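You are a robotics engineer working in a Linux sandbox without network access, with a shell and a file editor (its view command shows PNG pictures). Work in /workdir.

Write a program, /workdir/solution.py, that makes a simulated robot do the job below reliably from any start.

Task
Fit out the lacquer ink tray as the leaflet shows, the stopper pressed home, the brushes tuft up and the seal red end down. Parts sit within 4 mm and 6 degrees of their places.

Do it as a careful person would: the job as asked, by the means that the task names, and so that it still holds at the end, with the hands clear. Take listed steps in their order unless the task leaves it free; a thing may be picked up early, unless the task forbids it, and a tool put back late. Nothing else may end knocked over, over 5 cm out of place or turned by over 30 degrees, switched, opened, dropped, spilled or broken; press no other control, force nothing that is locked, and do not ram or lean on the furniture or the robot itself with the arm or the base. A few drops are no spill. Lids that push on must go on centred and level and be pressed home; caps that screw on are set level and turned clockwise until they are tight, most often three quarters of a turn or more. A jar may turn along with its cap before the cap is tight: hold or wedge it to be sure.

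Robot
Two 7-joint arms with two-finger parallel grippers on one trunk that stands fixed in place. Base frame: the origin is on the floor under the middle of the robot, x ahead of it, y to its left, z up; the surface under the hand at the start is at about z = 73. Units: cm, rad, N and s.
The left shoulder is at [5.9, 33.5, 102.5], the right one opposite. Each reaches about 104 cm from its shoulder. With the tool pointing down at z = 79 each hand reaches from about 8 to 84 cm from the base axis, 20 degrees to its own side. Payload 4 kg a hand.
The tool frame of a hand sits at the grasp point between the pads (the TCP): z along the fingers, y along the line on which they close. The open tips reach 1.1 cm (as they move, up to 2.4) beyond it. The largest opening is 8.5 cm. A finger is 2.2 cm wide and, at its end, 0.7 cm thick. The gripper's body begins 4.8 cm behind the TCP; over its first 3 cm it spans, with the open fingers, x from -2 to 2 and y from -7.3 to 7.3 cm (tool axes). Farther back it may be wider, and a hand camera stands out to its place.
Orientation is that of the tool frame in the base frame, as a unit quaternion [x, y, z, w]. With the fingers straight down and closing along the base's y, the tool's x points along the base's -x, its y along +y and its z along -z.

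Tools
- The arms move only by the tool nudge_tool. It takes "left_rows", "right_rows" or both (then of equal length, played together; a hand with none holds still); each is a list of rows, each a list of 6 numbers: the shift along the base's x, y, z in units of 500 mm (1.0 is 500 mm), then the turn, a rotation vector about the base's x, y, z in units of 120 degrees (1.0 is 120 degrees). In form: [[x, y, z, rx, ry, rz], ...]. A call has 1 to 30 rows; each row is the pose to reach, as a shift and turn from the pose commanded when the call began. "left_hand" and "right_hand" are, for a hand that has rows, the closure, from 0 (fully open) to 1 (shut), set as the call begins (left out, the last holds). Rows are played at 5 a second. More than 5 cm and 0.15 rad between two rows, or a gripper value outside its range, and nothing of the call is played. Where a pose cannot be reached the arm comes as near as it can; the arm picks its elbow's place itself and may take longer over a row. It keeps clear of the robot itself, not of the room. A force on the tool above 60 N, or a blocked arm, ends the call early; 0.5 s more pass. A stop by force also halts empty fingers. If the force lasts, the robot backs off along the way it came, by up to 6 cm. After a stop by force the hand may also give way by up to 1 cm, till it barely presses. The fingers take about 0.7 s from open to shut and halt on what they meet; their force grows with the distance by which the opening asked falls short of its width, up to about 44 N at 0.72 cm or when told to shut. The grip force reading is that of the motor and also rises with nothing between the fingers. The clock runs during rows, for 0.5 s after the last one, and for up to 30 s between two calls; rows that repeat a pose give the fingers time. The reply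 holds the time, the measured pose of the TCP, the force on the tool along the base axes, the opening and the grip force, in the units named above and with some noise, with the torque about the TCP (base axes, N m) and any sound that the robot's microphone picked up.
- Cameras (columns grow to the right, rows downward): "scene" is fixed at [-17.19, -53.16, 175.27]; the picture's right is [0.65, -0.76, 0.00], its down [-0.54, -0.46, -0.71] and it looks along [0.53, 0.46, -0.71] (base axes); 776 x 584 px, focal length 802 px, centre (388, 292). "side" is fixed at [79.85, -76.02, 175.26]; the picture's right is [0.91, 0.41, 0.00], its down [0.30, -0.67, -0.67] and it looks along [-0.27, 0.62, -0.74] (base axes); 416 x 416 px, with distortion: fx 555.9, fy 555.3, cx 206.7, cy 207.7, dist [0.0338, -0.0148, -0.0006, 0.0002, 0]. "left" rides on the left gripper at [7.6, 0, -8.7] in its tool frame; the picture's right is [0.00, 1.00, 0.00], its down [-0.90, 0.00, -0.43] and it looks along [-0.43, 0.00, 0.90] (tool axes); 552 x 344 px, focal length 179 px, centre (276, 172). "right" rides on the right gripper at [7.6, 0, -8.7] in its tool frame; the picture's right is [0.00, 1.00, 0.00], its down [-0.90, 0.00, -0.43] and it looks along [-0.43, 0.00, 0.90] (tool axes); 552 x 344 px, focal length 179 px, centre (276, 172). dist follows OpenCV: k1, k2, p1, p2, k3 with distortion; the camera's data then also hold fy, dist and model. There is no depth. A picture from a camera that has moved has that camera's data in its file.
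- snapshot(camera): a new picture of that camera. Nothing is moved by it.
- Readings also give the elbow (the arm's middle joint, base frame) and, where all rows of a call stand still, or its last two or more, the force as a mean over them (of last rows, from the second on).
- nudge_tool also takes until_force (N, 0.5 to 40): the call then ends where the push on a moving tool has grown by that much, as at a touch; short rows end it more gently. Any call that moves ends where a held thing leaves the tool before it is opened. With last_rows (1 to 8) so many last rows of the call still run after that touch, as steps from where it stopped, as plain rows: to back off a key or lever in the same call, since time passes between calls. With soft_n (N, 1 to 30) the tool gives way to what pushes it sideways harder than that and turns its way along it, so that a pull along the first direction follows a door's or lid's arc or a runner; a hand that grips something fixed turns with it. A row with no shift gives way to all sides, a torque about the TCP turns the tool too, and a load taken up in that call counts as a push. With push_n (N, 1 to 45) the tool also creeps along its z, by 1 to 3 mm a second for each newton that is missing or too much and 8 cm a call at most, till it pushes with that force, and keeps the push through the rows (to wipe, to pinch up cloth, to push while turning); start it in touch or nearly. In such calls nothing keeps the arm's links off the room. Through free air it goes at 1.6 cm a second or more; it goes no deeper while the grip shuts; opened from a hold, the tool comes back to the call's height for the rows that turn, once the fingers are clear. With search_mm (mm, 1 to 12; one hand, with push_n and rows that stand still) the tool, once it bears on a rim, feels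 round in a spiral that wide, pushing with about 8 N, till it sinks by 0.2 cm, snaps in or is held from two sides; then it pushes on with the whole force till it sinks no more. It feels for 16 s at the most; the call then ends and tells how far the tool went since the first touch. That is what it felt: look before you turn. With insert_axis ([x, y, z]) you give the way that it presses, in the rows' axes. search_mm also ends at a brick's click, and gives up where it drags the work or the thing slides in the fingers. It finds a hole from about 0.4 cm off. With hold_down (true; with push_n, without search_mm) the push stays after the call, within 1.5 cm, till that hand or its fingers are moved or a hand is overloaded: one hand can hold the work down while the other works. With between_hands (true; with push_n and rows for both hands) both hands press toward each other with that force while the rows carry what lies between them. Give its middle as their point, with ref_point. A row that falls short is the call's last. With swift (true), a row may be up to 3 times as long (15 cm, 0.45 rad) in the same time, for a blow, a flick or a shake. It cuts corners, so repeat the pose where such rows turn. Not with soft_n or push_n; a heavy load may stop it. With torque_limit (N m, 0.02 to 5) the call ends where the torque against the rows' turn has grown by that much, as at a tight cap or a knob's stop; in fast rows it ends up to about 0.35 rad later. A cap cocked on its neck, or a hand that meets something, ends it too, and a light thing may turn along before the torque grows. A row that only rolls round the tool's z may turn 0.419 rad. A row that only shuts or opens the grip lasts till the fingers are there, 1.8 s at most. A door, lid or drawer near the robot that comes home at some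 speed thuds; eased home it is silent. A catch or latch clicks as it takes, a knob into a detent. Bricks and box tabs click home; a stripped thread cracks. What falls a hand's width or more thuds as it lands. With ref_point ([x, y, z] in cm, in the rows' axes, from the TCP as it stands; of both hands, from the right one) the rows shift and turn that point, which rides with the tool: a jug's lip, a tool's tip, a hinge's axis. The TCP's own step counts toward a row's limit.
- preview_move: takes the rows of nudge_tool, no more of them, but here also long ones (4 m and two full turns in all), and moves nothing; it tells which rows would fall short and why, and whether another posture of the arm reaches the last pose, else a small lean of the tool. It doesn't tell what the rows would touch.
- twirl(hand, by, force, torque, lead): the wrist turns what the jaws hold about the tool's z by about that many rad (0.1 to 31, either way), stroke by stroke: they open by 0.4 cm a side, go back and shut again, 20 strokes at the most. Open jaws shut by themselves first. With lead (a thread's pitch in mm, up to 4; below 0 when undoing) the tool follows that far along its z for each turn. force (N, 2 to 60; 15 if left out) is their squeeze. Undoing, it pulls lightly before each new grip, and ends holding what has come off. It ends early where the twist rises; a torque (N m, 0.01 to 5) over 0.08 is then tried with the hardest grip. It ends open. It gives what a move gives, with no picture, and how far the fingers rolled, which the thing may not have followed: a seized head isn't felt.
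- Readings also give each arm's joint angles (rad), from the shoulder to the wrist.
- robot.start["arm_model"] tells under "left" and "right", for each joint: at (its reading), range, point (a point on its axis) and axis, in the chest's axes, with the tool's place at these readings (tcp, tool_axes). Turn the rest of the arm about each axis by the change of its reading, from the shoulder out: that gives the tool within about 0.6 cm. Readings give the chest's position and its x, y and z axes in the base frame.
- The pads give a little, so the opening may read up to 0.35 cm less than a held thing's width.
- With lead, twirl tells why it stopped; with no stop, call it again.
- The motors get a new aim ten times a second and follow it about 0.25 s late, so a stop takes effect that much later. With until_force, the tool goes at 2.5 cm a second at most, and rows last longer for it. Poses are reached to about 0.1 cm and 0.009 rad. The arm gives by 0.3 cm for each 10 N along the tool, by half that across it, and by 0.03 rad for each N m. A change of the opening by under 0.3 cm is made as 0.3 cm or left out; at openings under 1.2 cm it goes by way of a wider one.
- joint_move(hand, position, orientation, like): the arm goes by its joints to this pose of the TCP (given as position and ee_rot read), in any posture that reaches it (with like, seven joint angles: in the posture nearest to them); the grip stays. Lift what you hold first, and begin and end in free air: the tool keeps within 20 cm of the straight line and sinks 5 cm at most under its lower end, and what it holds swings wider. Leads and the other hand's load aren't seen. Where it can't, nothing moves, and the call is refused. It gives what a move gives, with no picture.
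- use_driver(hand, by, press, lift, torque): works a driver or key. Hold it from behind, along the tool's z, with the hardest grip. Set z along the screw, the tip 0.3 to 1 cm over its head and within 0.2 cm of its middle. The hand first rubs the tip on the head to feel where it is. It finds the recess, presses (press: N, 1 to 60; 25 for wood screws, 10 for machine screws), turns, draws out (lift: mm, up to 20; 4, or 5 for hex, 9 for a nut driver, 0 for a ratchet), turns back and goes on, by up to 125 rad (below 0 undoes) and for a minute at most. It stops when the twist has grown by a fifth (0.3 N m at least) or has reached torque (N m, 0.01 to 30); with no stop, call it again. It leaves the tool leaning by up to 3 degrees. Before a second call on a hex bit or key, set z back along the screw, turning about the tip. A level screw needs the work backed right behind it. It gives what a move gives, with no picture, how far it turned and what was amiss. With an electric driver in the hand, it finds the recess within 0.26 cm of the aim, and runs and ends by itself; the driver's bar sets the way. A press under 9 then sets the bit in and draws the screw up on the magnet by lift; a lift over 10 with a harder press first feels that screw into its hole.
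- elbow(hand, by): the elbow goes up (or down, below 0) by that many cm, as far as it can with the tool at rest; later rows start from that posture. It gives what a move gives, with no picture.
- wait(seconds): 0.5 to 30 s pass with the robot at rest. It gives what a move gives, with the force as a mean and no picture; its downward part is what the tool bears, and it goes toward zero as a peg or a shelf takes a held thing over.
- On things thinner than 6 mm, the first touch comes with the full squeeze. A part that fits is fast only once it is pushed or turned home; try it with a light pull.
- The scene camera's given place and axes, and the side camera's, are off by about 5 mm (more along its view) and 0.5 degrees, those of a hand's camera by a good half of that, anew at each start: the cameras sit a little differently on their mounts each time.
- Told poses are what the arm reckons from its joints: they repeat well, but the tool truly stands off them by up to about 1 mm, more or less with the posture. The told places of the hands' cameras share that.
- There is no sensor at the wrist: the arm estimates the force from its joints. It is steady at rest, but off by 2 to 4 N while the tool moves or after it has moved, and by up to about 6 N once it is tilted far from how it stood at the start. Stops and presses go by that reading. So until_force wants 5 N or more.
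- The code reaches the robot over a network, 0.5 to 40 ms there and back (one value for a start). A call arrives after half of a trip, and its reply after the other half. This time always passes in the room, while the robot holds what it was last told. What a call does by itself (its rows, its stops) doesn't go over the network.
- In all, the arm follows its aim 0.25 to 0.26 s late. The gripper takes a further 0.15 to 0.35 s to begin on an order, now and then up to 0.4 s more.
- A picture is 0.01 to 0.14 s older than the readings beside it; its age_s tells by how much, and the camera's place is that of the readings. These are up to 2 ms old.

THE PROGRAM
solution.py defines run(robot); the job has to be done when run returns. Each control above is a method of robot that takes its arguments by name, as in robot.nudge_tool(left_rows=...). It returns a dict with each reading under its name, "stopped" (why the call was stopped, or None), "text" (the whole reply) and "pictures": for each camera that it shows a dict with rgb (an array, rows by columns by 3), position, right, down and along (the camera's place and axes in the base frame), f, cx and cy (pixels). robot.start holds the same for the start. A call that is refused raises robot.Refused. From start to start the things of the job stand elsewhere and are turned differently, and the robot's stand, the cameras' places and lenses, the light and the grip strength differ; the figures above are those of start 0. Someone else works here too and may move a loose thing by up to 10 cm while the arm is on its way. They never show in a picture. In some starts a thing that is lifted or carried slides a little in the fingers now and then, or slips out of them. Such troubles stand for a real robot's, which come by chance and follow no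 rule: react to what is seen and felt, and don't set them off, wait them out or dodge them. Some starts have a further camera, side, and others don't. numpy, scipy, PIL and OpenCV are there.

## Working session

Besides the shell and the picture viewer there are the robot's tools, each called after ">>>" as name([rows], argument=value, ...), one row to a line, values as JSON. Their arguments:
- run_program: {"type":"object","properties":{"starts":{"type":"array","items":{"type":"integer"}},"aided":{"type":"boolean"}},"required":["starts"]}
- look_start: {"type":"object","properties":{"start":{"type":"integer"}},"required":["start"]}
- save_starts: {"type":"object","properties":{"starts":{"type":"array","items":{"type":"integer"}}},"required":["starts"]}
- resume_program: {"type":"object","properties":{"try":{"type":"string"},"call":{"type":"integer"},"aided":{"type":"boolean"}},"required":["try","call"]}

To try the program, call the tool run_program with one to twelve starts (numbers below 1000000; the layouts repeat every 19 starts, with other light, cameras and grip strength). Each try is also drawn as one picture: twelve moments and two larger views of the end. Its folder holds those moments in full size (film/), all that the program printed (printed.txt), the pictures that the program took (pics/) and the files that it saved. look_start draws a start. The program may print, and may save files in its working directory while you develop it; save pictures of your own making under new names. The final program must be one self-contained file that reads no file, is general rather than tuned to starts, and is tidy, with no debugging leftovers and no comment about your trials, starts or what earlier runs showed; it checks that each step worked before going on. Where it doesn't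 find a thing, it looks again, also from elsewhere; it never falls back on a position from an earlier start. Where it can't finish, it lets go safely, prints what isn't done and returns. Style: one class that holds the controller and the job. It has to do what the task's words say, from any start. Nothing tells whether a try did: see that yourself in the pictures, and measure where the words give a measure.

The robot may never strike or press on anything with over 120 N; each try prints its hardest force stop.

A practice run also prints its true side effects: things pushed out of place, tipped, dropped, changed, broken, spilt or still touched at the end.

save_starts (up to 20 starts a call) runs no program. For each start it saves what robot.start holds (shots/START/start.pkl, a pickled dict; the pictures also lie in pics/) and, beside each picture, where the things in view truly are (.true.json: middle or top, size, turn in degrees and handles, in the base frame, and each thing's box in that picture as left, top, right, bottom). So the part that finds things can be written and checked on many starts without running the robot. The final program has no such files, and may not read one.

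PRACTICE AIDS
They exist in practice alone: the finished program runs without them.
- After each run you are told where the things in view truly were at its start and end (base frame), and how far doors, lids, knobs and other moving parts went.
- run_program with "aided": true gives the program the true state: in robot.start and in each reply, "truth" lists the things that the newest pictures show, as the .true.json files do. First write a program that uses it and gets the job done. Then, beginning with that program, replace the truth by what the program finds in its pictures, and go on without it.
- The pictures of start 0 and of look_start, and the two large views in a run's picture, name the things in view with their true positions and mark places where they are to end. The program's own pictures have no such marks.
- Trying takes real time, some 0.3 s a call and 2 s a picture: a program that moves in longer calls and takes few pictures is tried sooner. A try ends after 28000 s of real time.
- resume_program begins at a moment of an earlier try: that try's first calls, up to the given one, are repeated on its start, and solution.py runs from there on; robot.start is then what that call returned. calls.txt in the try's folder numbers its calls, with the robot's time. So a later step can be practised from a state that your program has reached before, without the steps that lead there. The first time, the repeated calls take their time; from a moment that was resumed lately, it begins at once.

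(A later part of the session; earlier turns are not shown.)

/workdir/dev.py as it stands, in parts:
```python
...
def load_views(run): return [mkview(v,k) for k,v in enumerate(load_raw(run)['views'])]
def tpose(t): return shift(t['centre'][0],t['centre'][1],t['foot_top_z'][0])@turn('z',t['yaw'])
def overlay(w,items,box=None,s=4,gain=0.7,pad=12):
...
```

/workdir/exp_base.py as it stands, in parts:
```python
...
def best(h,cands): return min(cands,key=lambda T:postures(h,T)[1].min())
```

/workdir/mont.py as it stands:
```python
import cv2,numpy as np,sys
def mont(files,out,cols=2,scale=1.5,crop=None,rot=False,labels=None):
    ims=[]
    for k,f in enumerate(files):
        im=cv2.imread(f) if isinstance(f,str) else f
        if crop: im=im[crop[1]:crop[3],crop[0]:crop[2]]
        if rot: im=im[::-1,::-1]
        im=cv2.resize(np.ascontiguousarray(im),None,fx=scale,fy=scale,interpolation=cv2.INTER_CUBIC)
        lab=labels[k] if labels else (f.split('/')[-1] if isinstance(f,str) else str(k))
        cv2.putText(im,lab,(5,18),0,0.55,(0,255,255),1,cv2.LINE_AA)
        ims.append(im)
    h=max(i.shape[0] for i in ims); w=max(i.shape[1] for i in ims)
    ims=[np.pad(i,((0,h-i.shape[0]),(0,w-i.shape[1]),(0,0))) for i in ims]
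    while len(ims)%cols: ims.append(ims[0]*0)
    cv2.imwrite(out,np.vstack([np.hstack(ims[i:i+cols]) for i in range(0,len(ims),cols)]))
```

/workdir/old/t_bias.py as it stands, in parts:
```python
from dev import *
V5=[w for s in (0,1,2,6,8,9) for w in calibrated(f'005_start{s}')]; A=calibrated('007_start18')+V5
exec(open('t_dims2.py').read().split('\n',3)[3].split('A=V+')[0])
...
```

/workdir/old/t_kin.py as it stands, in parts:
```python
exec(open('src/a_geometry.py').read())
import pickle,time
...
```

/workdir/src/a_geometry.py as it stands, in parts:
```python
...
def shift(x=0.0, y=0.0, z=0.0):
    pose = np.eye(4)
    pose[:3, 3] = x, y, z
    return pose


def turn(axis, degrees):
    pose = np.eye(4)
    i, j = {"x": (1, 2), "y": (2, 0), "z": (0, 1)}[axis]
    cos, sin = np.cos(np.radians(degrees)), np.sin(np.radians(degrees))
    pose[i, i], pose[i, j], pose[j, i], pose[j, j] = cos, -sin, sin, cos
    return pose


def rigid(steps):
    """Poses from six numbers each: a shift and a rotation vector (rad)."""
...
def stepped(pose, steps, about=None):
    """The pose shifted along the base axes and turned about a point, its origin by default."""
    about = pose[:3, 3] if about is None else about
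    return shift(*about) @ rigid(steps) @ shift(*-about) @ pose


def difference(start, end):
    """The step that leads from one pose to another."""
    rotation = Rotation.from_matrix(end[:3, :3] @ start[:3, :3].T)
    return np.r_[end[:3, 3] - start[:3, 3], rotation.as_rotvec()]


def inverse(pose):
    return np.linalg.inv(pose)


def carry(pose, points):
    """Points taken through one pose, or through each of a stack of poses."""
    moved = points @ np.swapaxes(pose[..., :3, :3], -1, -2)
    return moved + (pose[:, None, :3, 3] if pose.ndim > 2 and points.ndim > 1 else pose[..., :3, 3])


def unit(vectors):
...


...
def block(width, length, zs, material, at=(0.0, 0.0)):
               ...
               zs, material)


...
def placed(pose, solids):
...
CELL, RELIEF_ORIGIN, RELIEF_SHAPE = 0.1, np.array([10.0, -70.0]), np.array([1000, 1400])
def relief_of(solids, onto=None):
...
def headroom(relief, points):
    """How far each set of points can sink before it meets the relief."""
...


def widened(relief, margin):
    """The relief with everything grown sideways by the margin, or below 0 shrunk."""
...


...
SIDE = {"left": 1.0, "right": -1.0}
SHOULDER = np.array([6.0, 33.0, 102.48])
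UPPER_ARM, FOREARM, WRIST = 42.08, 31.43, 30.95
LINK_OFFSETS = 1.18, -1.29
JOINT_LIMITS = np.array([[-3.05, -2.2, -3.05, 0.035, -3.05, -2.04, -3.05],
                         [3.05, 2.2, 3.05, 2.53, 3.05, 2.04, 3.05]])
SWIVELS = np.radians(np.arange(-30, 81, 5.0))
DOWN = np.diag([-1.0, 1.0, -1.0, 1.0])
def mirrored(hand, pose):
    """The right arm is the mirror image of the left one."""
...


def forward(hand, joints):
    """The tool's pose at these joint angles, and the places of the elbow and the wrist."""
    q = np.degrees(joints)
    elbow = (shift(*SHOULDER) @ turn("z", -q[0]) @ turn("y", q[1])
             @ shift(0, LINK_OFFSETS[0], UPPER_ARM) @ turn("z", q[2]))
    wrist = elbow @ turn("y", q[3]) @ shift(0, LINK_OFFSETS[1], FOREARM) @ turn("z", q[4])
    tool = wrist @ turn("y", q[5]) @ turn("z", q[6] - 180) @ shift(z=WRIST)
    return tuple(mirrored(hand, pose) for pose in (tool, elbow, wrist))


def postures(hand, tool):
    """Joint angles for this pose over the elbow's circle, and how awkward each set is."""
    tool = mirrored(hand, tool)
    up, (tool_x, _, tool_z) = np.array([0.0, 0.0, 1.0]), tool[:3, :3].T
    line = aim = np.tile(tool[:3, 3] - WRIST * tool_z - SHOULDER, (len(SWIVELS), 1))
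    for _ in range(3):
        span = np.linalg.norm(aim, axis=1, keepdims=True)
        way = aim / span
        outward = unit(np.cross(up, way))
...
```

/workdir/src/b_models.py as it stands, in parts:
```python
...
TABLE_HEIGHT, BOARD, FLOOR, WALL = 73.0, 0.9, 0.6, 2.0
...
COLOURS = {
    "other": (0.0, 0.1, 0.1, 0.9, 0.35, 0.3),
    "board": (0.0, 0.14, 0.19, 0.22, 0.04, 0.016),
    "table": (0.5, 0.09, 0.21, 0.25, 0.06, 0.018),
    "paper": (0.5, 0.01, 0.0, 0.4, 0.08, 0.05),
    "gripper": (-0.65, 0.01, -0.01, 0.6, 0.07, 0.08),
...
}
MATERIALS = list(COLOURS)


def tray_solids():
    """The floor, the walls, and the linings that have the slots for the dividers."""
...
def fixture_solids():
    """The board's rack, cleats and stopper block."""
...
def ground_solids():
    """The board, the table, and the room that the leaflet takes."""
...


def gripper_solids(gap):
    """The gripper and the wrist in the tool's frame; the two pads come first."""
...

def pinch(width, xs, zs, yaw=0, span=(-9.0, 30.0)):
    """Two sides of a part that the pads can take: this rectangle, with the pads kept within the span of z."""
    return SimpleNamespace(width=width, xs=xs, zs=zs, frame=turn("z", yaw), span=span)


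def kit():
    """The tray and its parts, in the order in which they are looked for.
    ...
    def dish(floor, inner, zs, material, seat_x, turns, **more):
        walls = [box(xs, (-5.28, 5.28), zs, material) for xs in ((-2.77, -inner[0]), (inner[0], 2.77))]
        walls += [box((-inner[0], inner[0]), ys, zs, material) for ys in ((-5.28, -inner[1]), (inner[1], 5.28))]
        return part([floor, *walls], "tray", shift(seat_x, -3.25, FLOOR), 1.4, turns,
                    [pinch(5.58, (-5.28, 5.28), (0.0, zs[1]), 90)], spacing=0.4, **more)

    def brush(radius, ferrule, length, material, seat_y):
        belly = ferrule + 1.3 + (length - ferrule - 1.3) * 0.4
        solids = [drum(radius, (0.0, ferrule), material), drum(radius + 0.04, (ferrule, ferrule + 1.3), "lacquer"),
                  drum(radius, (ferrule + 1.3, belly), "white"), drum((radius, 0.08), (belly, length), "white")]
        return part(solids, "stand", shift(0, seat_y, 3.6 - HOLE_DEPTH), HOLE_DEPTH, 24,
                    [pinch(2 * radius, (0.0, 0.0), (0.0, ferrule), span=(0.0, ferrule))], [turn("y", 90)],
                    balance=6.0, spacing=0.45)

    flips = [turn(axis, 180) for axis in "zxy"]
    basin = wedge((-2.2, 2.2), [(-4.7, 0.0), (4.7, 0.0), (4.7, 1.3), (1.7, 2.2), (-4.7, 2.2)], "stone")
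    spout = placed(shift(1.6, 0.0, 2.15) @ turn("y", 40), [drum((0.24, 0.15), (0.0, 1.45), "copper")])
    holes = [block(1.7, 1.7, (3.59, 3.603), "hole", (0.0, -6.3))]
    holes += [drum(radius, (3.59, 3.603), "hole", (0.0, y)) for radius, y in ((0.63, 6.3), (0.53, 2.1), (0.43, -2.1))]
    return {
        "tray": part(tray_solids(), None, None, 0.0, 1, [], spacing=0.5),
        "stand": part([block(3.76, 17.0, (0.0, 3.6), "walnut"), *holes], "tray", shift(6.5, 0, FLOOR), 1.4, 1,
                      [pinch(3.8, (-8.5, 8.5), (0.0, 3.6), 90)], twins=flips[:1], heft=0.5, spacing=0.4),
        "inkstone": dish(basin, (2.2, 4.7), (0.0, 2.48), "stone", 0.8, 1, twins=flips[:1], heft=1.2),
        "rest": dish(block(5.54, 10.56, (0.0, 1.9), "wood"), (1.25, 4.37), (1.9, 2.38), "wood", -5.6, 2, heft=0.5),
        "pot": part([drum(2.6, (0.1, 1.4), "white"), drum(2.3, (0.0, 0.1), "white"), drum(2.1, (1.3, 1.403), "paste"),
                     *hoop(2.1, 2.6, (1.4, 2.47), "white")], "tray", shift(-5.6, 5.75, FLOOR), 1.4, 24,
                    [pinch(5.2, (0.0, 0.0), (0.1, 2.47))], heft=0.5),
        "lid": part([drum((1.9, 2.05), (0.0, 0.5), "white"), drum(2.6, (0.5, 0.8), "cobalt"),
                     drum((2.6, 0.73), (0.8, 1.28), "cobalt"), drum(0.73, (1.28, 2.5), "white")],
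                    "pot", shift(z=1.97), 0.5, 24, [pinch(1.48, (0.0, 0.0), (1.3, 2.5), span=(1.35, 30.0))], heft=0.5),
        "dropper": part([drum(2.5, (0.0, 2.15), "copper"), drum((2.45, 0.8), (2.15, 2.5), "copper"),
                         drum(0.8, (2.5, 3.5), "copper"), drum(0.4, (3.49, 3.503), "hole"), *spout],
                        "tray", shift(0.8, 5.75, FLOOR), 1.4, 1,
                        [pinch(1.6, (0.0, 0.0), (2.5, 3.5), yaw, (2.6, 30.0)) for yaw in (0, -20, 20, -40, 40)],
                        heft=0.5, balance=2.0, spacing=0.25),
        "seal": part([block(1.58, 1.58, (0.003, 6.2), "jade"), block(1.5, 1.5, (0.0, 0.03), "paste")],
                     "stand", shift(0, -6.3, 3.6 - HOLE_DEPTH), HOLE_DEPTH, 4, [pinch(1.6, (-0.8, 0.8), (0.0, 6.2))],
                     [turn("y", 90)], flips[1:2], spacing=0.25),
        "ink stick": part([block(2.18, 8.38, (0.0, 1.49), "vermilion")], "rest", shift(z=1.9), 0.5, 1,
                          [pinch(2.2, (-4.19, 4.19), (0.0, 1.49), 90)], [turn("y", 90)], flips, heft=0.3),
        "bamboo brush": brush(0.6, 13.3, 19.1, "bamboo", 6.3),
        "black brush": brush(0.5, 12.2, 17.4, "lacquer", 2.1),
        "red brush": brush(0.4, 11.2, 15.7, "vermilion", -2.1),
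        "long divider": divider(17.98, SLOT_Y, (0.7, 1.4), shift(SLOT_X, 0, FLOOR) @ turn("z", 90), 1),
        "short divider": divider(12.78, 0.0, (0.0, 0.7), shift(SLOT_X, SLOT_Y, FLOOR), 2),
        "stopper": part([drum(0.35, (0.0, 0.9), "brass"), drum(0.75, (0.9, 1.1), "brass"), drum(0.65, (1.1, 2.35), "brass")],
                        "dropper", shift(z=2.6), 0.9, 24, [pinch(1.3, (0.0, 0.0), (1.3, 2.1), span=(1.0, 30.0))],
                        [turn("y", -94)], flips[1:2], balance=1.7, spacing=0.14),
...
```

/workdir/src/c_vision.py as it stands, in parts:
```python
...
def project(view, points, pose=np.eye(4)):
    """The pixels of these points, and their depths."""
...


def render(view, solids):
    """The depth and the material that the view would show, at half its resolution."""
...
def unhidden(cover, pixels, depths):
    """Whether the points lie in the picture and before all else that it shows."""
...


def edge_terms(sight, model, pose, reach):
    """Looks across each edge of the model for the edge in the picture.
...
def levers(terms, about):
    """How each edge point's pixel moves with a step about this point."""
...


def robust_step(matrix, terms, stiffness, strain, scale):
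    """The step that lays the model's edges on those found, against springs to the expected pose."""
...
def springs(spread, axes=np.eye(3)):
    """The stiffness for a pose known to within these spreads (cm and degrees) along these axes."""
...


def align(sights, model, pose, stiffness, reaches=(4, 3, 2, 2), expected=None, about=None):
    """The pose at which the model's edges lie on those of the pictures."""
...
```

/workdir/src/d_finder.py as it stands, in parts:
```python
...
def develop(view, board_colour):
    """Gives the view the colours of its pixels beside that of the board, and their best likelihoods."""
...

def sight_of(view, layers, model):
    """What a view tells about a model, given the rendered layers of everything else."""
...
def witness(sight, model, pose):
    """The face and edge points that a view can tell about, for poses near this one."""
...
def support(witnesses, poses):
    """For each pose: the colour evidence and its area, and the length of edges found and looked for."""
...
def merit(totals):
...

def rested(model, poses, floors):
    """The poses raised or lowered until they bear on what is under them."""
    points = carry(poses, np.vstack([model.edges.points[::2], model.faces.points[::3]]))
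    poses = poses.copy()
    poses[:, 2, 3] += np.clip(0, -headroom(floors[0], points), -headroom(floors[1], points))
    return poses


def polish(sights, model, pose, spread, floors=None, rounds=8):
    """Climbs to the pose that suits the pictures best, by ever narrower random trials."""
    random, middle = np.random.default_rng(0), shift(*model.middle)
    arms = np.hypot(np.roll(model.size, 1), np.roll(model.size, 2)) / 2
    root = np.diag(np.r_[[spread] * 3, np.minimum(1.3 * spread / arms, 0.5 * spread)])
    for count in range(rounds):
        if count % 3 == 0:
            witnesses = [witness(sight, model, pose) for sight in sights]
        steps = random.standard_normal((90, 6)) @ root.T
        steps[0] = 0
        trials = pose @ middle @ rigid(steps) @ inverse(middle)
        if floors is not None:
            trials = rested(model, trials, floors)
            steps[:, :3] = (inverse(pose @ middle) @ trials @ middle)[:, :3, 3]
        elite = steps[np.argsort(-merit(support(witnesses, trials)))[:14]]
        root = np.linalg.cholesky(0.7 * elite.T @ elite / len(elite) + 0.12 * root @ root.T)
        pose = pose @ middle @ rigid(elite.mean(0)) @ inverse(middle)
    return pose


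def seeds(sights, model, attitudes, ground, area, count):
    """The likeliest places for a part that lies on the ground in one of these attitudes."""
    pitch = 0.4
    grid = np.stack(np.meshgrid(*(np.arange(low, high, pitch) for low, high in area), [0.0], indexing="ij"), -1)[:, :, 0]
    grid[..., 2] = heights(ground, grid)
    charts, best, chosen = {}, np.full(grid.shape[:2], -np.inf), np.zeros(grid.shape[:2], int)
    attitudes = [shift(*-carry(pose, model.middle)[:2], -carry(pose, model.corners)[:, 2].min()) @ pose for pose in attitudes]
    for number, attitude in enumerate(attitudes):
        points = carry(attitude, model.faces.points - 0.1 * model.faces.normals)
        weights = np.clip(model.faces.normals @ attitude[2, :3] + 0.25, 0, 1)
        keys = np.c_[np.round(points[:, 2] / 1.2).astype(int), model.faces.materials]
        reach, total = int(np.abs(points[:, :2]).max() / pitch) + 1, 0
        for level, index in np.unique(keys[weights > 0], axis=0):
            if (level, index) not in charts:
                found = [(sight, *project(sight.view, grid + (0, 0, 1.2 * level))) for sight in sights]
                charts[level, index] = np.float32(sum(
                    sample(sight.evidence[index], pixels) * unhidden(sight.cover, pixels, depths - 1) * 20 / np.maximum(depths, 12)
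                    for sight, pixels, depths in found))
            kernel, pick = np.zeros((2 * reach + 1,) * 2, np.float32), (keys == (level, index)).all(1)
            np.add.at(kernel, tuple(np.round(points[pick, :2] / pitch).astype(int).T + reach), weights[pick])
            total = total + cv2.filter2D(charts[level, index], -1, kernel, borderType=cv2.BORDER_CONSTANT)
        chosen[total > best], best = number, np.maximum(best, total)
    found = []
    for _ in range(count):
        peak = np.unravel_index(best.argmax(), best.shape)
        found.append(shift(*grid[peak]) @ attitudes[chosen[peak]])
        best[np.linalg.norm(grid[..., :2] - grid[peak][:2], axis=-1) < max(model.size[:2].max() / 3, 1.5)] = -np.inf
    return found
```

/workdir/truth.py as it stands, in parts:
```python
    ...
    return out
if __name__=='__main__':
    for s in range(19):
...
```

```bash
cd /workdir && python - <<'E'
a=open('src/a_geometry.py').read()
i=a.index('def postures')
a=a[:i]+'''def postures(hand, tools):
    """For each pose of the tool the most comfortable joint angles, and how awkward even these are."""
    tools = mirrored(hand, tools)[..., None, :3, :]
    up, tool_x, tool_z = np.array([0.0, 0.0, 1.0]), tools[..., 0], tools[..., 2]
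    line = aim = tools[..., 3] - WRIST * tool_z - SHOULDER + np.zeros((len(SWIVELS), 1))
    for _ in range(3):
        span = np.linalg.norm(aim, axis=-1, keepdims=True)
        way = aim / span
        outward = unit(np.cross(up, way))
        bulge = np.cos(SWIVELS)[:, None] * np.cross(way, outward) + np.sin(SWIVELS)[:, None] * outward
        cosine = np.clip((UPPER_ARM ** 2 + span ** 2 - FOREARM ** 2) / (2 * UPPER_ARM * span), -1, 0.9999)
        upper = cosine * way + np.sqrt(1 - cosine ** 2) * bulge
        fore = unit(aim - UPPER_ARM * upper)
        axis2, axis4 = unit(np.cross(up, upper)), unit(np.cross(bulge, way))
        aim = line - LINK_OFFSETS[0] * axis2 - LINK_OFFSETS[1] * axis4
    axis6 = unit(np.cross(fore, tool_z))
    axis6 *= np.where((axis6 * axis4).sum(-1, keepdims=True) < 0, -1, 1)

    def swing(a, b, axis):
        return np.arctan2((np.cross(a, b) * axis).sum(-1), (a * b).sum(-1))

    joints = np.stack([-np.arctan2(upper[..., 1], upper[..., 0]), np.arccos(upper[..., 2]),
                       swing(axis2, axis4, upper), swing(upper, fore, axis4),
                       swing(axis4, axis6, fore), swing(fore, tool_z, axis6),
                       swing(np.cross(axis6, tool_z), -tool_x, tool_z)], -1)
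    room = np.minimum(joints - JOINT_LIMITS[0], JOINT_LIMITS[1] - joints)
    cost = (0.5 * (SWIVELS - 0.35) ** 2 + 6 * (np.maximum(0.45 - room, 0) ** 2).sum(-1)
            + 6 * np.maximum(0.3 - joints[..., 1], 0) ** 2 + 6 * np.maximum(0.45 - abs(joints[..., 5]), 0) ** 2
            + 0.5 * np.maximum(abs(joints[..., 4]) - 1.0, 0) ** 2)
    cost[(room.min(-1) < 0.1) | (span[..., 0] > UPPER_ARM + FOREARM - 0.7) | (joints[..., 1] < 0.1)] = np.inf
    return np.take_along_axis(joints, cost.argmin(-1)[..., None, None], -2)[..., 0, :], cost.min(-1)


def upright(x, y, z, yaw=0.0, lean=0.0):
    """A pose of the tool that points down, leaning away from its camera's side by the lean."""
    return shift(x, y, z) @ turn("z", yaw) @ turn("y", -lean) @ DOWN
'''
i=a.index('def forward'); j=a.index('def postures'); a=a[:i]+a[j:]
a=a.replace('np.arange(-30, 81, 5.0)','np.arange(-20, 71, 10.0)')
open('src/a_geometry.py','w').write(a)
b=open('src/b_models.py').read()
b=b.replace('''def pinch(width, xs, zs, yaw=0, span=(-9.0, 30.0)):
    """Two sides of a part that the pads can take: this rectangle, with the pads kept within the span of z."""
    return SimpleNamespace(width=width, xs=xs, zs=zs, frame=turn("z", yaw), span=span)
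''','''def pinch(width, xs, zs, frame=np.eye(4), span=(-30.0, 30.0)):
    """Two sides of a part that the pads can take, closing along the frame's y.

    They bear on the rectangle of xs and zs, and must themselves stay within the span of z.
    """
    return SimpleNamespace(width=width, xs=xs, zs=zs, frame=frame, span=span)
''').replace('(0.0, zs[1]), 90)','(0.0, zs[1]), across)').replace('(0.0, 3.6), 90)','(0.0, 3.6), across)').replace('(2.5, 3.5), yaw, (2.6, 30.0)) for yaw in (0, -20, 20, -40, 40)','(2.5, 3.5), turn("z", yaw), (2.6, 30.0)) for yaw in (0, -30, 30)')
b=b.replace('''[pinch(2.2, (-4.19, 4.19), (0.0, 1.49), 90)], [turn("y", 90)], flips, heft=0.3),''','''[pinch(2.2, (-4.19, 4.19), (0.0, 1.49), across),
                           pinch(1.5, (-4.19, 4.19), (-1.09, 1.09), shift(z=0.745) @ across @ turn("x", 90))],
                          [turn("y", 90), turn("x", 90)], flips, heft=0.3),''').replace('''    flips = [turn(axis, 180) for axis in "zxy"]''','''    across, flips = turn("z", 90), [turn(axis, 180) for axis in "zxy"]''').replace('[], spacing=0.5)','[], spacing=0.7)')
open('src/b_models.py','w').write(b)
d=open('src/d_finder.py').read()
d=d.replace('''def polish(sights, model, pose, spread, floors=None, rounds=8):
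    """Climbs to the pose that suits the pictures best, by ever narrower random trials."""
    random, middle = np.random.default_rng(0), shift(*model.middle)
    arms = np.hypot(np.roll(model.size, 1), np.roll(model.size, 2)) / 2
    root = np.diag(np.r_[[spread] * 3, np.minimum(1.3 * spread / arms, 0.5 * spread)])
''','''def leeway(model, distance):
    """The shifts and turns (rad) that each move the model by about this distance."""
    arms = np.hypot(np.roll(model.size, 1), np.roll(model.size, 2)) / 2
    return np.r_[[distance] * 3, np.minimum(1.3 * distance / arms, 0.5 * distance)]


def polish(sights, model, pose, spread, floors=None, pivot=None, rounds=9):
    """Climbs to the pose that suits the pictures best, by ever narrower random trials."""
    random, root = np.random.default_rng(0), np.diag(spread)
    middle = shift(*model.middle) if pivot is None else pivot
''')
d=d.replace('''    charts, best, chosen = {}, np.full(grid.shape[:2], -np.inf), np.zeros(grid.shape[:2], int)
    attitudes = [shift(*-carry(pose, model.middle)[:2], -carry(pose, model.corners)[:, 2].min()) @ pose for pose in attitudes]
''','''    charts, best, chosen = {}, np.full(grid.shape[:2], -np.inf), np.zeros(grid.shape[:2], int)
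''').replace('''    found = []
    for _ in range(count):
        peak = np.unravel_index(best.argmax(), best.shape)
        found.append(shift(*grid[peak]) @ attitudes[chosen[peak]])
        best[np.linalg.norm(grid[..., :2] - grid[peak][:2], axis=-1) < max(model.size[:2].max() / 3, 1.5)] = -np.inf
    return found''','''    peaks = []
    for _ in range(count):
        peak = np.unravel_index(best.argmax(), best.shape)
        peaks.append(shift(*grid[peak]) @ attitudes[chosen[peak]])
        best[np.linalg.norm(grid[..., :2] - grid[peak][:2], axis=-1) < max(model.size[:2].max() / 3, 1.5)] = -np.inf
    return peaks''').replace('def seeds(sights, model, attitudes, ground, area, count):','''def laid(model, attitude):
    """The attitude moved so that the model lies on the origin."""
    return shift(*-carry(attitude, model.middle)[:2], -carry(attitude, model.corners)[:, 2].min()) @ attitude


def seeds(sights, model, attitudes, ground, area, count):''').replace("found = [(sight, *project","seen = [(sight, *project").replace("for sight, pixels, depths in found))","for sight, pixels, depths in seen))")
d+='''

def levelled(model, pose):
    """The pose turned about the model's middle into the nearest attitude in which it can lie."""
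    ups = np.array([(attitude @ twin)[2, :3] for attitude in model.attitudes for twin in (np.eye(4), *model.twins)])
    if len(model.symmetries) > 4:
        bearing = np.degrees(np.arctan2(pose[2, 1], pose[2, 0]))
        ups = carry(turn("z", bearing), np.c_[np.hypot(ups[:, 0], ups[:, 1]), 0 * ups[:, 2], ups[:, 2]])
    else:
        ups = carry(model.symmetries, ups).reshape(-1, 3)
    up = pose[:3, :3] @ ups[(ups @ pose[2, :3]).argmax()]
    lean = unit(np.cross(up, (0, 0, 1))) * np.arccos(min(up[2], 1.0))
    return stepped(pose, np.r_[0, 0, 0, lean], carry(pose, model.middle))


def calibrate(sights, model, pose, mount, reaches):
    """The pose of a level thing and the error of a camera's mount, fitted together to that camera's views."""
    expected = pose.copy()
    expected[2, 3] = TABLE_HEIGHT + BOARD
    stiffness = np.zeros((12, 12))
    stiffness[:6, :6], stiffness[6:, 6:] = springs([3, 3, 0.05, 0.01, 0.01, 3]), springs([0.3] * 6)
    for reach in reaches:
        terms, matrices = [], []
        for sight in sights:
            eye = sight.view.pose = sight.view.told @ mount
            terms.append(edge_terms(sight, model, pose, reach))
            matrices.append(np.c_[levers(terms[-1], pose[:3, 3]),
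                                  -levers(terms[-1], eye[:3, 3]) @ np.kron(np.eye(2), eye[:3, :3])])
        strain = np.r_[difference(expected, pose), difference(np.eye(4), mount)]
        step = robust_step(np.vstack(matrices), np.vstack(terms), stiffness, strain, reach / 2)
        pose, mount = stepped(pose, step[:6]), mount @ rigid(step[6:])
    return pose, mount
'''
open('src/d_finder.py','w').write(d)
E
cat > src/f_job.py <<'E'


# ------------------------------------------------------------------------------------- the job

class InkTrayJob:
    """Drives the robot, keeps track of where everything is, and works through the leaflet."""

    def __init__(self, robot):
        self.robot, self.reading = robot, robot.start
        self.parts = kit()
        self.mounts = {hand: np.eye(4) for hand in SIDE}
        self.board_colours = {hand: np.array(BOARD_COLOUR) for hand in SIDE}
        self.views, self.survey_views, self.count = [], [], 0
        self.poses, self.since, self.done = {}, {}, []
        self.board, self.ground, self.base = None, None, np.full(RELIEF_SHAPE, TABLE_HEIGHT + BOARD, np.float32)
        self.hand, self.held, self.hold = None, None, None

    # ---- what is where

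    def lay_board(self, pose):
        """Notes the board's pose, and the heights of all that is fixed."""
        self.board = pose
        self.ground = relief_of(placed(pose, ground_solids() + fixture_solids()))
        self.base = relief_of(placed(pose, ground_solids()[:2] + [RACK_BASE]))

    def relief(self, without=None):
        solids = [solid for name, pose in self.poses.items() if name not in (without, self.held)
                  for solid in placed(pose, self.parts[name].solids)]
        return relief_of(solids, self.base if self.ground is None else self.ground)

    def floors(self, name):
        """The lowest and the highest surface on which the thing might lie."""
        tray = placed(self.poses["tray"], self.parts["tray"].solids[:1]) if name != "tray" else []
        high = self.base if name == "tray" else np.maximum(self.relief(without=name), self.base)
        return widened(np.maximum(relief_of(tray, self.base), TABLE_HEIGHT), -0.3), widened(high, 0.2)

    def sights(self, name, views):
        """What these views tell about one thing, with all others drawn where they are known to be."""
        sights = []
        for view in views:
            scene = {"gripper": (view.tool, gripper_solids(view.gap)[:9])}
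            if self.board is not None:
                scene["board"] = self.board, ground_solids() + fixture_solids()
            scene.update({other: (pose, self.parts[other].solids) for other, pose in self.poses.items()
                          if other != name and self.since[other] <= view.number})
            for key, (pose, solids) in scene.items():
                relative = inverse(view.pose) @ pose
                if key not in view.layers or not np.allclose(view.layers[key][0], relative, atol=(0.003, 0.003, 0.003, 0.08)):
                    view.layers[key] = relative, render(view, placed(pose, solids))
            sights.append(sight_of(view, [view.layers[key][1] for key in scene], self.parts[name]))
        return sights

    def recent(self, name):
        """The views taken since the thing last moved."""
        return [view for view in self.views if view.number >= self.since.get(name, 0)]

    def find(self, name, views, area):
        """Searches an area in these views for a thing. Returns its likeliest pose and how well that fits."""
        part, sights, floors = self.parts[name], self.sights(name, views), self.floors(name)
        trials = []
        for attitude in part.attitudes:
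            spin = len(part.symmetries) > 4 and attitude[2, 2] > 0.9
            yaws = [0] if spin else np.arange(0, 360, 6 if part.size[:2].max() > 12 or attitude[2, 2] < 0.1 else 12)
            trials += seeds(sights, part, [turn("z", yaw) @ laid(part, attitude) for yaw in yaws], floors[0], area, 4)
        scores = np.array([merit(judge(sights, part, pose)) for pose in trials])
        trials = [polish(clearest(sights, part, trials[k], 3), part, trials[k], leeway(part, 0.7), floors)
                  for k in np.argsort(-scores)[:3] if scores[k] >= min(scores.max(), 0.3 * scores.max())]
        pose = max(trials, key=lambda pose: merit(judge(sights, part, pose)))
        return self.settle(name, clearest(sights, part, pose, 5), pose, floors)

    def settle(self, name, sights, pose, floors):
        """Fits a roughly known pose exactly, level on its support unless the pictures speak against that."""
        part = self.parts[name]
        free = align(sights, part, pose, springs([0.2] * 3 + [3] * 3), (3, 2, 2))
        level = levelled(part, free)
        gaps = [headroom(floor, carry(level, part.edges.points)) for floor in floors]
        level = align(sights, part, shift(z=-min(gaps, key=abs)) @ level, springs([0.3, 0.3, 0.03, 0.1, 0.1, 4]), (3, 2, 2))
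        totals = [judge(sights, part, each) for each in (free, level)]
        choice = int(merit(totals[1]) > merit(totals[0]) - 0.04 * totals[0][1:4:2].sum())
        return (free, level)[choice], quality(totals[choice])
E
cat >> src/d_finder.py <<'E'
E
python - <<'E'
d=open('/workdir/src/d_finder.py').read()
d=d.replace('''def rested(''','''def judge(sights, model, pose):
    return support([witness(sight, model, pose) for sight in sights], pose[None])[:, 0]


def quality(totals):
    """How well colours and edges bear a pose out, from about 0 for not at all to 1."""
    return (totals[0] / 2 + totals[2]) / (totals[1] + totals[3] + 1)


def clearest(sights, model, pose, count):
    """The sights that show most of the model."""
    def shown(sight):
        pixels, depths = project(sight.view, model.edges.points, pose)
        return (unhidden(sight.cover, pixels, depths) / depths).sum()

    return sorted(sights, key=shown, reverse=True)[:count]


def rested(''')
open('/workdir/src/d_finder.py','w').write(d)
b=open('/workdir/src/b_models.py').read()
b=b.replace('MATERIALS = list(COLOURS)\n','MATERIALS = list(COLOURS)\nBOARD_COLOUR = -1.0, 0.25, 0.25\nRACK_BASE = block(17.0, 3.0, (0.0, 0.4), "beech", (23.0, 14.0))\n')
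open('/workdir/src/b_models.py','w').write(b)
E
cat > t_find.py <<'E'
from dev import *
class R: start={}
def err(part,pose,t):
    c=carry(pose,part.middle)-t['centre']; yaw=np.degrees(np.arctan2(pose[1,0],pose[0,0])); tilt=np.degrees(np.arccos(pose[2,2]))
    per=360/len(part.symmetries); dy=(yaw-t['yaw']+per/2)%per-per/2 if per>20 else 0
    return '%s dyaw %6.1f tilt %5.1f/%3d'%(c,dy,tilt,t['tilt'])
def prepare(run,verbose=False):
    V=[w for w in load_views(run) if w.tag in('survey','cal')]; J=InkTrayJob(R); T={}
    for w in V: T.update(w.truth)
    for w in V: develop(w,J.board_colours[w.hand])
    S=[w for w in V if w.tag=='survey']; t0=time.time()
    pose,q=J.find('tray',[S[3],S[7]],((25,80),(-35,35)))
    if verbose: print('tray',err(J.parts['tray'],pose,T['tray']),round(q,2),round(time.time()-t0,1))
    J.poses['tray']=pose; J.since['tray']=0; J.lay_board(pose)
    for h in SIDE:
        W=[w for w in V if w.hand==h]; s=J.sights('tray',W)
        ref=np.median(np.vstack([w.colours[::2,::2][(w.layers['board'][1][1]==1)&(w.layers['gripper'][1][0]>100)&(w.layers['board'][1][0]<x.cover+1)] for w,x in zip(W[:4],s)]),0)
        p,m=calibrate(s[:4],J.parts['tray'],pose,np.eye(4),(4,3,2)); p,m=calibrate(s,J.parts['tray'],p,m,(4,3,2,2))
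        if verbose: print(h,ref,p[:3,3]-T['tray']['centre'],difference(np.eye(4),m)*[1,1,1,57,57,57],round(time.time()-t0,1))
        for w in W: w.pose=w.told@m; develop(w,ref)
    J.poses['tray']=p; J.lay_board(p); J.views=V
    return J,V,T
if __name__=='__main__':
  for run in sys.argv[1:]:
    print('==',run); J,V,T=prepare(run,True); c=J.board[:3,3]; ims=[]
    U=[w for w in V if w.tag=='survey']+[V[4],V[13]]
    for n in list(J.parts)[1:]:
        t0=time.time(); pose,q=J.find(n,U,((c[0]-20,c[0]+28),(c[1]-40,c[1]+40))); J.poses[n]=pose; J.since[n]=0
        print('%-14s'%n,err(J.parts[n],pose,T[n]),'q %.2f t %.1f'%(q,time.time()-t0))
E
python t_find.py 005_start0
```

```text
== 005_start0
tray [-0.22  0.13 -0.06] dyaw    0.3 tilt   0.1/  0 0.69 1.2
left [-1.27  0.21  0.19] [-0.18  0.3  -1.01] [-0.04  0.02 -0.02 -0.26  0.17  0.42] 1.7
right [-1.06  0.22  0.17] [ 0.11 -0.22 -0.98] [ 0.05  0.02  0.29 -0.04 -0.29 -0.08] 2.3
stand          [ 0.08 -0.23  0.02] dyaw    0.0 tilt   0.1/  0 q 0.63 t 1.9
inkstone       [ 0.01 -0.28  0.07] dyaw -179.3 tilt   0.2/  0 q 0.64 t 1.0
rest           [-0.2   0.31  0.02] dyaw    0.6 tilt   0.0/  0 q 0.63 t 1.4
pot            [ 0.07 -0.21  0.08] dyaw    0.0 tilt   0.0/  0 q 0.70 t 1.2
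lid            [ 0.19 -0.25 -0.2 ] dyaw    0.0 tilt  23.2/ 23 q 0.66 t 0.7
dropper        [-0.1   0.33  0.08] dyaw    1.1 tilt   0.0/  0 q 0.68 t 1.8
seal           [ 0.05 -0.22  0.02] dyaw    0.9 tilt   0.0/  0 q 0.73 t 1.2
ink stick      [-0.18  0.32  0.04] dyaw    0.0 tilt   0.0/  0 q 0.61 t 1.3
bamboo brush   [ 0.03 -0.19  0.06] dyaw    0.0 tilt   0.1/  0 q 0.64 t 1.6
black brush    [10.46  4.28 -1.3 ] dyaw    0.0 tilt   0.0/  0 q 0.19 t 1.5
red brush      [ 0.12 -0.22  0.46] dyaw    0.0 tilt   0.2/  0 q 0.69 t 1.5
long divider   [-0.23 -0.18  0.22] dyaw  180.0 tilt   3.3/  0 q 0.72 t 1.5
short divider  [ 0.09 -0.26  0.02] dyaw    0.3 tilt   0.0/  0 q 0.68 t 1.3
stopper        [0.34 0.3  0.08] dyaw    0.0 tilt  86.0/ 94 q 0.41 t 0.8
```

```bash
cd /workdir && cat > t_cal.py <<'E'
from dev import *
class R: start={}
for s in (0,1,2,5,6,8,9):
    V=load_views(f'005_start{s}'); J=InkTrayJob(R); T={}
    for w in V: T.update(w.truth)
    for w in V: develop(w,J.board_colours[w.hand])
    S=[w for w in V if w.tag=='survey']
    pose,q=J.find('tray',[S[3],S[7]],((25,80),(-35,35))); P=J.parts['tray']
    for h in SIDE:
        W=[w for w in V if w.hand==h]; out=[]
        for idx,re in (((4,5,6,7,8),(8,6,4,3,2,2,2)),((0,1,2,3,4,5,6,7,8),(8,6,4,3,2,2,2)),((3,4,5,6),(8,6,4,3,2,2,2)),((3,4,7,6),(8,6,4,3,2,2,2))):
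            for w in W: w.pose=w.told
            ss=J.sights('tray',[W[i] for i in idx]); p,m=calibrate(ss,P,pose,np.eye(4),re)
            out.append('%s %s'%((p[:3,3]-T['tray']['centre'])[:2],difference(np.eye(4),m)*[1,1,1,57,57,57]))
        print(s,h[0],' | '.join(out))
E
python t_cal.py
```

```text
0 l [0.04 0.08] [-0.26  0.22  0.06 -0.26  0.19  0.33] | [0.04 0.08] [-0.24  0.22  0.06 -0.25  0.14  0.39] | [0.04 0.08] [-0.26  0.24  0.09 -0.18  0.22  0.27] | [0.04 0.08] [-0.26  0.23  0.08 -0.22  0.2   0.35]
0 r [-0.07 -0.04] [ 0.25 -0.08  0.19  0.09 -0.32 -0.  ] | [-0.07 -0.03] [ 0.25 -0.12  0.2   0.01 -0.31 -0.09] | [-0.07 -0.03] [ 0.23 -0.11  0.21  0.05 -0.26 -0.11] | [-0.07 -0.03] [ 0.23 -0.09  0.2   0.07 -0.26 -0.05]
1 l [0.01 0.05] [ 0.27 -0.13  0.15 -0.18  0.17 -0.12] | [0.   0.06] [ 0.28 -0.14  0.14 -0.25  0.18 -0.07] | [ 0.03 -0.25] [-0.03 -0.12  0.22 -0.19  0.18 -0.08] | [ 0.05 -0.1 ] [ 0.11 -0.21  0.44 -0.05  0.31 -0.61]
1 r [-0.08 -0.28] [ 0.12 -0.06  0.11 -0.36  0.02 -0.1 ] | [ 0.03 -0.05] [-0.12  0.25  0.08  0.36  0.38  0.46] | [-0.07 -0.29] [ 0.02 -0.04  0.3   0.07 -0.02  1.05] | [-0.04 -0.19] [ 0.02  0.04  0.1  -0.16  0.18 -0.05]
2 l [ 0.35 -0.06] [ 0.07 -0.17 -0.14  0.23  0.19 -0.18] | [ 0.34 -0.06] [ 0.14 -0.19 -0.17  0.11  0.01 -0.17] | [ 0.33 -0.08] [ 0.08 -0.03 -0.32  0.22  0.13 -0.14] | [ 0.33 -0.07] [ 0.07 -0.09 -0.15  0.3   0.21 -0.35]
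2 r [0.82 0.05] [-0.06 -0.02  0.33  0.13  0.11  0.01] | [0.57 0.03] [-0.01 -0.36  0.26 -0.78 -0.25  0.8 ] | [ 0.63 -0.  ] [-0.03 -0.16  0.27 -0.48 -0.47  1.9 ] | [0.5  0.03] [-0.03 -0.25  0.29 -0.33 -0.46  2.07]
5 l [ 0.09 -0.11] [ 0.06 -0.03  0.19  0.45  0.32 -0.03] | [ 0.09 -0.1 ] [ 0.16 -0.07  0.19  0.33  0.1  -0.19] | [ 0.1  -0.11] [ 0.13 -0.08  0.11  0.21  0.14 -0.16] | [ 0.09 -0.11] [ 0.11 -0.11  0.21  0.24  0.17 -0.17]
5 r [-0.1  0.1] [ 0.22 -0.13  0.28  0.18 -0.38 -0.27] | [-0.09  0.1 ] [ 0.16 -0.2   0.29 -0.02 -0.19 -0.39] | [-0.1   0.11] [ 0.08 -0.24  0.26 -0.11  0.03 -0.44] | [-0.1   0.12] [ 0.07 -0.19  0.3   0.07 -0.02 -0.12]
6 l [-0.06  0.05] [-0.1  -0.01 -0.18  0.03 -0.18  0.11] | [-0.06  0.06] [-0.04 -0.02 -0.18  0.   -0.28 -0.14] | [-0.06  0.06] [-0.05 -0.02 -0.14  0.03 -0.28 -0.05] | [-0.06  0.06] [-0.05 -0.03 -0.17 -0.02 -0.28  0.02]
6 r [0.07 0.43] [ 0.07 -0.25 -0.14 -0.36 -0.01 -0.38] | [0.09 0.42] [ 0.14 -0.21 -0.11 -0.2  -0.31 -0.01] | [0.08 0.34] [ 0.05 -0.24 -0.11 -0.28 -0.26 -0.25] | [0.08 0.44] [ 0.12 -0.25 -0.15 -0.38 -0.16 -0.41]
8 l [-0.08 -0.01] [-0.07  0.11  0.05 -0.31 -0.25  0.33] | [-0.08 -0.01] [-0.07  0.12  0.05 -0.29 -0.2   0.15] | [-0.08 -0.01] [-0.11  0.08  0.13 -0.28 -0.09  0.07] | [-0.08 -0.02] [-0.08  0.08  0.04 -0.39 -0.19  0.29]
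8 r [-0.   -0.08] [-0.19 -0.28  0.45 -0.02  0.37 -0.1 ] | [-0.   -0.08] [-0.22 -0.32  0.45 -0.1   0.43  0.01] | [-0.   -0.08] [-0.23 -0.27  0.46  0.01  0.47 -0.11] | [ 0.   -0.09] [-0.21 -0.3   0.43 -0.06  0.43 -0.09]
9 l [-0.14  0.01] [-0.16  0.01  0.09  0.01  0.31 -0.08] | [-0.14  0.01] [-0.08 -0.04  0.09 -0.12  0.05  0.17] | [-0.15  0.01] [-0.07 -0.    0.16  0.05  0.09 -0.04] | [-0.14  0.  ] [-0.07  0.02  0.14  0.07  0.11 -0.14]
9 r [0.02 0.06] [ 0.37 -0.09  0.25 -0.24 -0.1  -0.06] | [0.03 0.07] [ 0.4  -0.08  0.25 -0.2  -0.16 -0.12] | [0.02 0.07] [ 0.37 -0.07  0.24 -0.19 -0.07 -0.23] | [0.03 0.06] [ 0.37 -0.08  0.24 -0.2  -0.1  -0.14]
```

```bash
cd /workdir && cat > t_cal.py <<'E'
from dev import *
class R: start={}
for s in map(int,sys.argv[1:]):
    V=load_views(f'005_start{s}'); J=InkTrayJob(R); T={}
    for w in V: T.update(w.truth)
    for w in V: develop(w,J.board_colours[w.hand])
    P=J.parts['tray']; pose=tpose(T['tray']); ims=[]
    for w in V:
        if w.tag!='cal' and w.number not in(3,12): continue
        ss=J.sights('tray',[w]); p=polish(ss,P,pose,np.array([.5,.5,.3,.01,.01,.01])); p2=align(ss,P,p,springs([.5,.5,.5,1,1,1]),(3,2,2))
        print(s,w.hand,w.tag,difference(pose,p)*[1,1,1,57,57,57],difference(pose,p2)*[1,1,1,57,57,57],round(quality(judge(ss,P,p2)),2),w.truth.get('tray',{}).get('centre'))
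        ims.append(overlay(w,[(P,p2)],s=420))
    mont(ims,'v/a.png',cols=4,scale=1)
E
python t_cal.py 6 2
```

```text
6 left survey [ 0.17  0.11 -0.47 -0.77 -0.5   0.16] [ 0.07  0.23 -0.28  0.01 -0.28 -0.02] 0.82 [51.0, 2.0, 74.9]
6 left cal [ 0.04  0.18 -0.14  0.24 -0.29  0.06] [ 0.03  0.21 -0.12  0.26 -0.09 -0.02] 0.78 [51.0, 2.0, 74.9]
6 left cal [-0.19  0.11 -0.15  0.3   0.09  0.02] [-0.22  0.12 -0.1   0.35 -0.01 -0.04] 0.74 [51.0, 2.0, 74.9]
6 left cal [-0.16 -0.14 -0.17  0.1  -0.39  0.03] [-0.18 -0.08 -0.11 -0.08 -0.21 -0.04] 0.72 [51.0, 2.0, 74.9]
6 left cal [-0.24  0.08 -0.12  0.37 -0.31 -0.07] [-0.24  0.11 -0.15  0.24 -0.17 -0.06] 0.78 [51.0, 2.0, 74.9]
6 left cal [ 0.12  0.18 -0.1   0.21 -0.12  0.05] [ 0.09  0.21 -0.05  0.2  -0.09  0.02] 0.76 [51.0, 2.0, 74.9]
6 right survey [ 0.36  0.61 -0.47  1.77 -0.11  0.21] [ 0.25  0.51 -0.07  0.94  0.73  0.52] 0.77 [51.0, 2.0, 74.9]
6 right cal [ 0.27  0.38 -0.05  0.17  0.27  0.17] [0.25 0.4  0.   0.35 0.35 0.2 ] 0.76 [51.0, 2.0, 74.9]
6 right cal [ 0.48 -0.22 -0.02 -0.54  0.18  0.25] [ 0.44 -0.2  -0.02  0.05 -0.08  0.14] 0.78 [51.0, 2.0, 74.9]
6 right cal [-0.06 -0.44 -0.05 -0.08 -0.41  0.24] [-0.08 -0.4  -0.   -0.16 -0.38  0.19] 0.75 [51.0, 2.0, 74.9]
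6 right cal [ 0.48 -0.12 -0.07 -0.35 -0.11 -0.03] [ 0.5  -0.12 -0.09  0.16 -0.18  0.09] 0.77 [51.0, 2.0, 74.9]
6 right cal [0.27 0.35 0.03 0.17 0.26 0.28] [0.25 0.37 0.07 0.24 0.39 0.25] 0.75 [51.0, 2.0, 74.9]
2 left survey [ 0.71 -0.32 -0.52 -1.66 -0.14 -0.21] [ 0.61 -0.31 -0.44 -0.52 -0.5  -0.15] 0.56 [46.0, 2.0, 74.9]
2 left cal [ 0.55 -0.2  -0.27 -0.35  0.07 -0.16] [ 0.56 -0.18 -0.25 -0.18 -0.32 -0.12] 0.7 [46.0, 2.0, 74.9]
2 left cal [ 0.02  0.52 -0.32  0.12  0.08 -0.11] [-0.02  0.53 -0.28  0.44 -0.13 -0.13] 0.66 [46.0, 2.0, 74.9]
2 left cal [-0.63  0.01 -0.24  0.37  0.22 -0.09] [-0.68  0.08 -0.23  0.    0.45 -0.13] 0.58 [46.0, 2.0, 74.9]
2 left cal [ 0.09  0.33 -0.44  0.34 -0.07 -0.18] [ 0.08  0.35 -0.45  0.48 -0.18 -0.12] 0.66 [46.0, 2.0, 74.9]
2 left cal [ 0.64 -0.2  -0.08 -0.14 -0.29 -0.11] [ 0.63 -0.19 -0.04 -0.06 -0.19 -0.18] 0.74 [46.0, 2.0, 74.9]
2 right survey [ 0.1   0.16 -0.04  1.28 -0.13  0.07] [0.01 0.07 0.14 0.33 0.16 0.13] 0.58 [46.0, 2.0, 74.9]
2 right cal [-0.03  0.1   0.23 -0.23 -0.48  0.09] [-0.04  0.07  0.25 -0.13 -0.03  0.02] 0.44 [46.0, 2.0, 74.9]
2 right cal [ 0.06  0.13  0.22 -0.45 -0.   -0.05] [ 0.06  0.14  0.26 -0.26  0.12 -0.01] 0.38 [46.0, 2.0, 74.9]
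2 right cal [ 0.21  0.06  0.3  -0.01  0.04 -0.18] [ 0.16  0.05  0.31 -0.08  0.09  0.03] 0.4 [46.0, 2.0, 74.9]
2 right cal [ 0.04  0.03  0.24 -0.37 -0.32  0.15] [ 0.07  0.02  0.28 -0.28  0.12  0.04] 0.35 [46.0, 2.0, 74.9]
2 right cal [-0.14  0.05  0.2   0.01 -0.06 -0.02] [-0.15  0.09  0.22 -0.15 -0.   -0.07] 0.61 [46.0, 2.0, 74.9]
```

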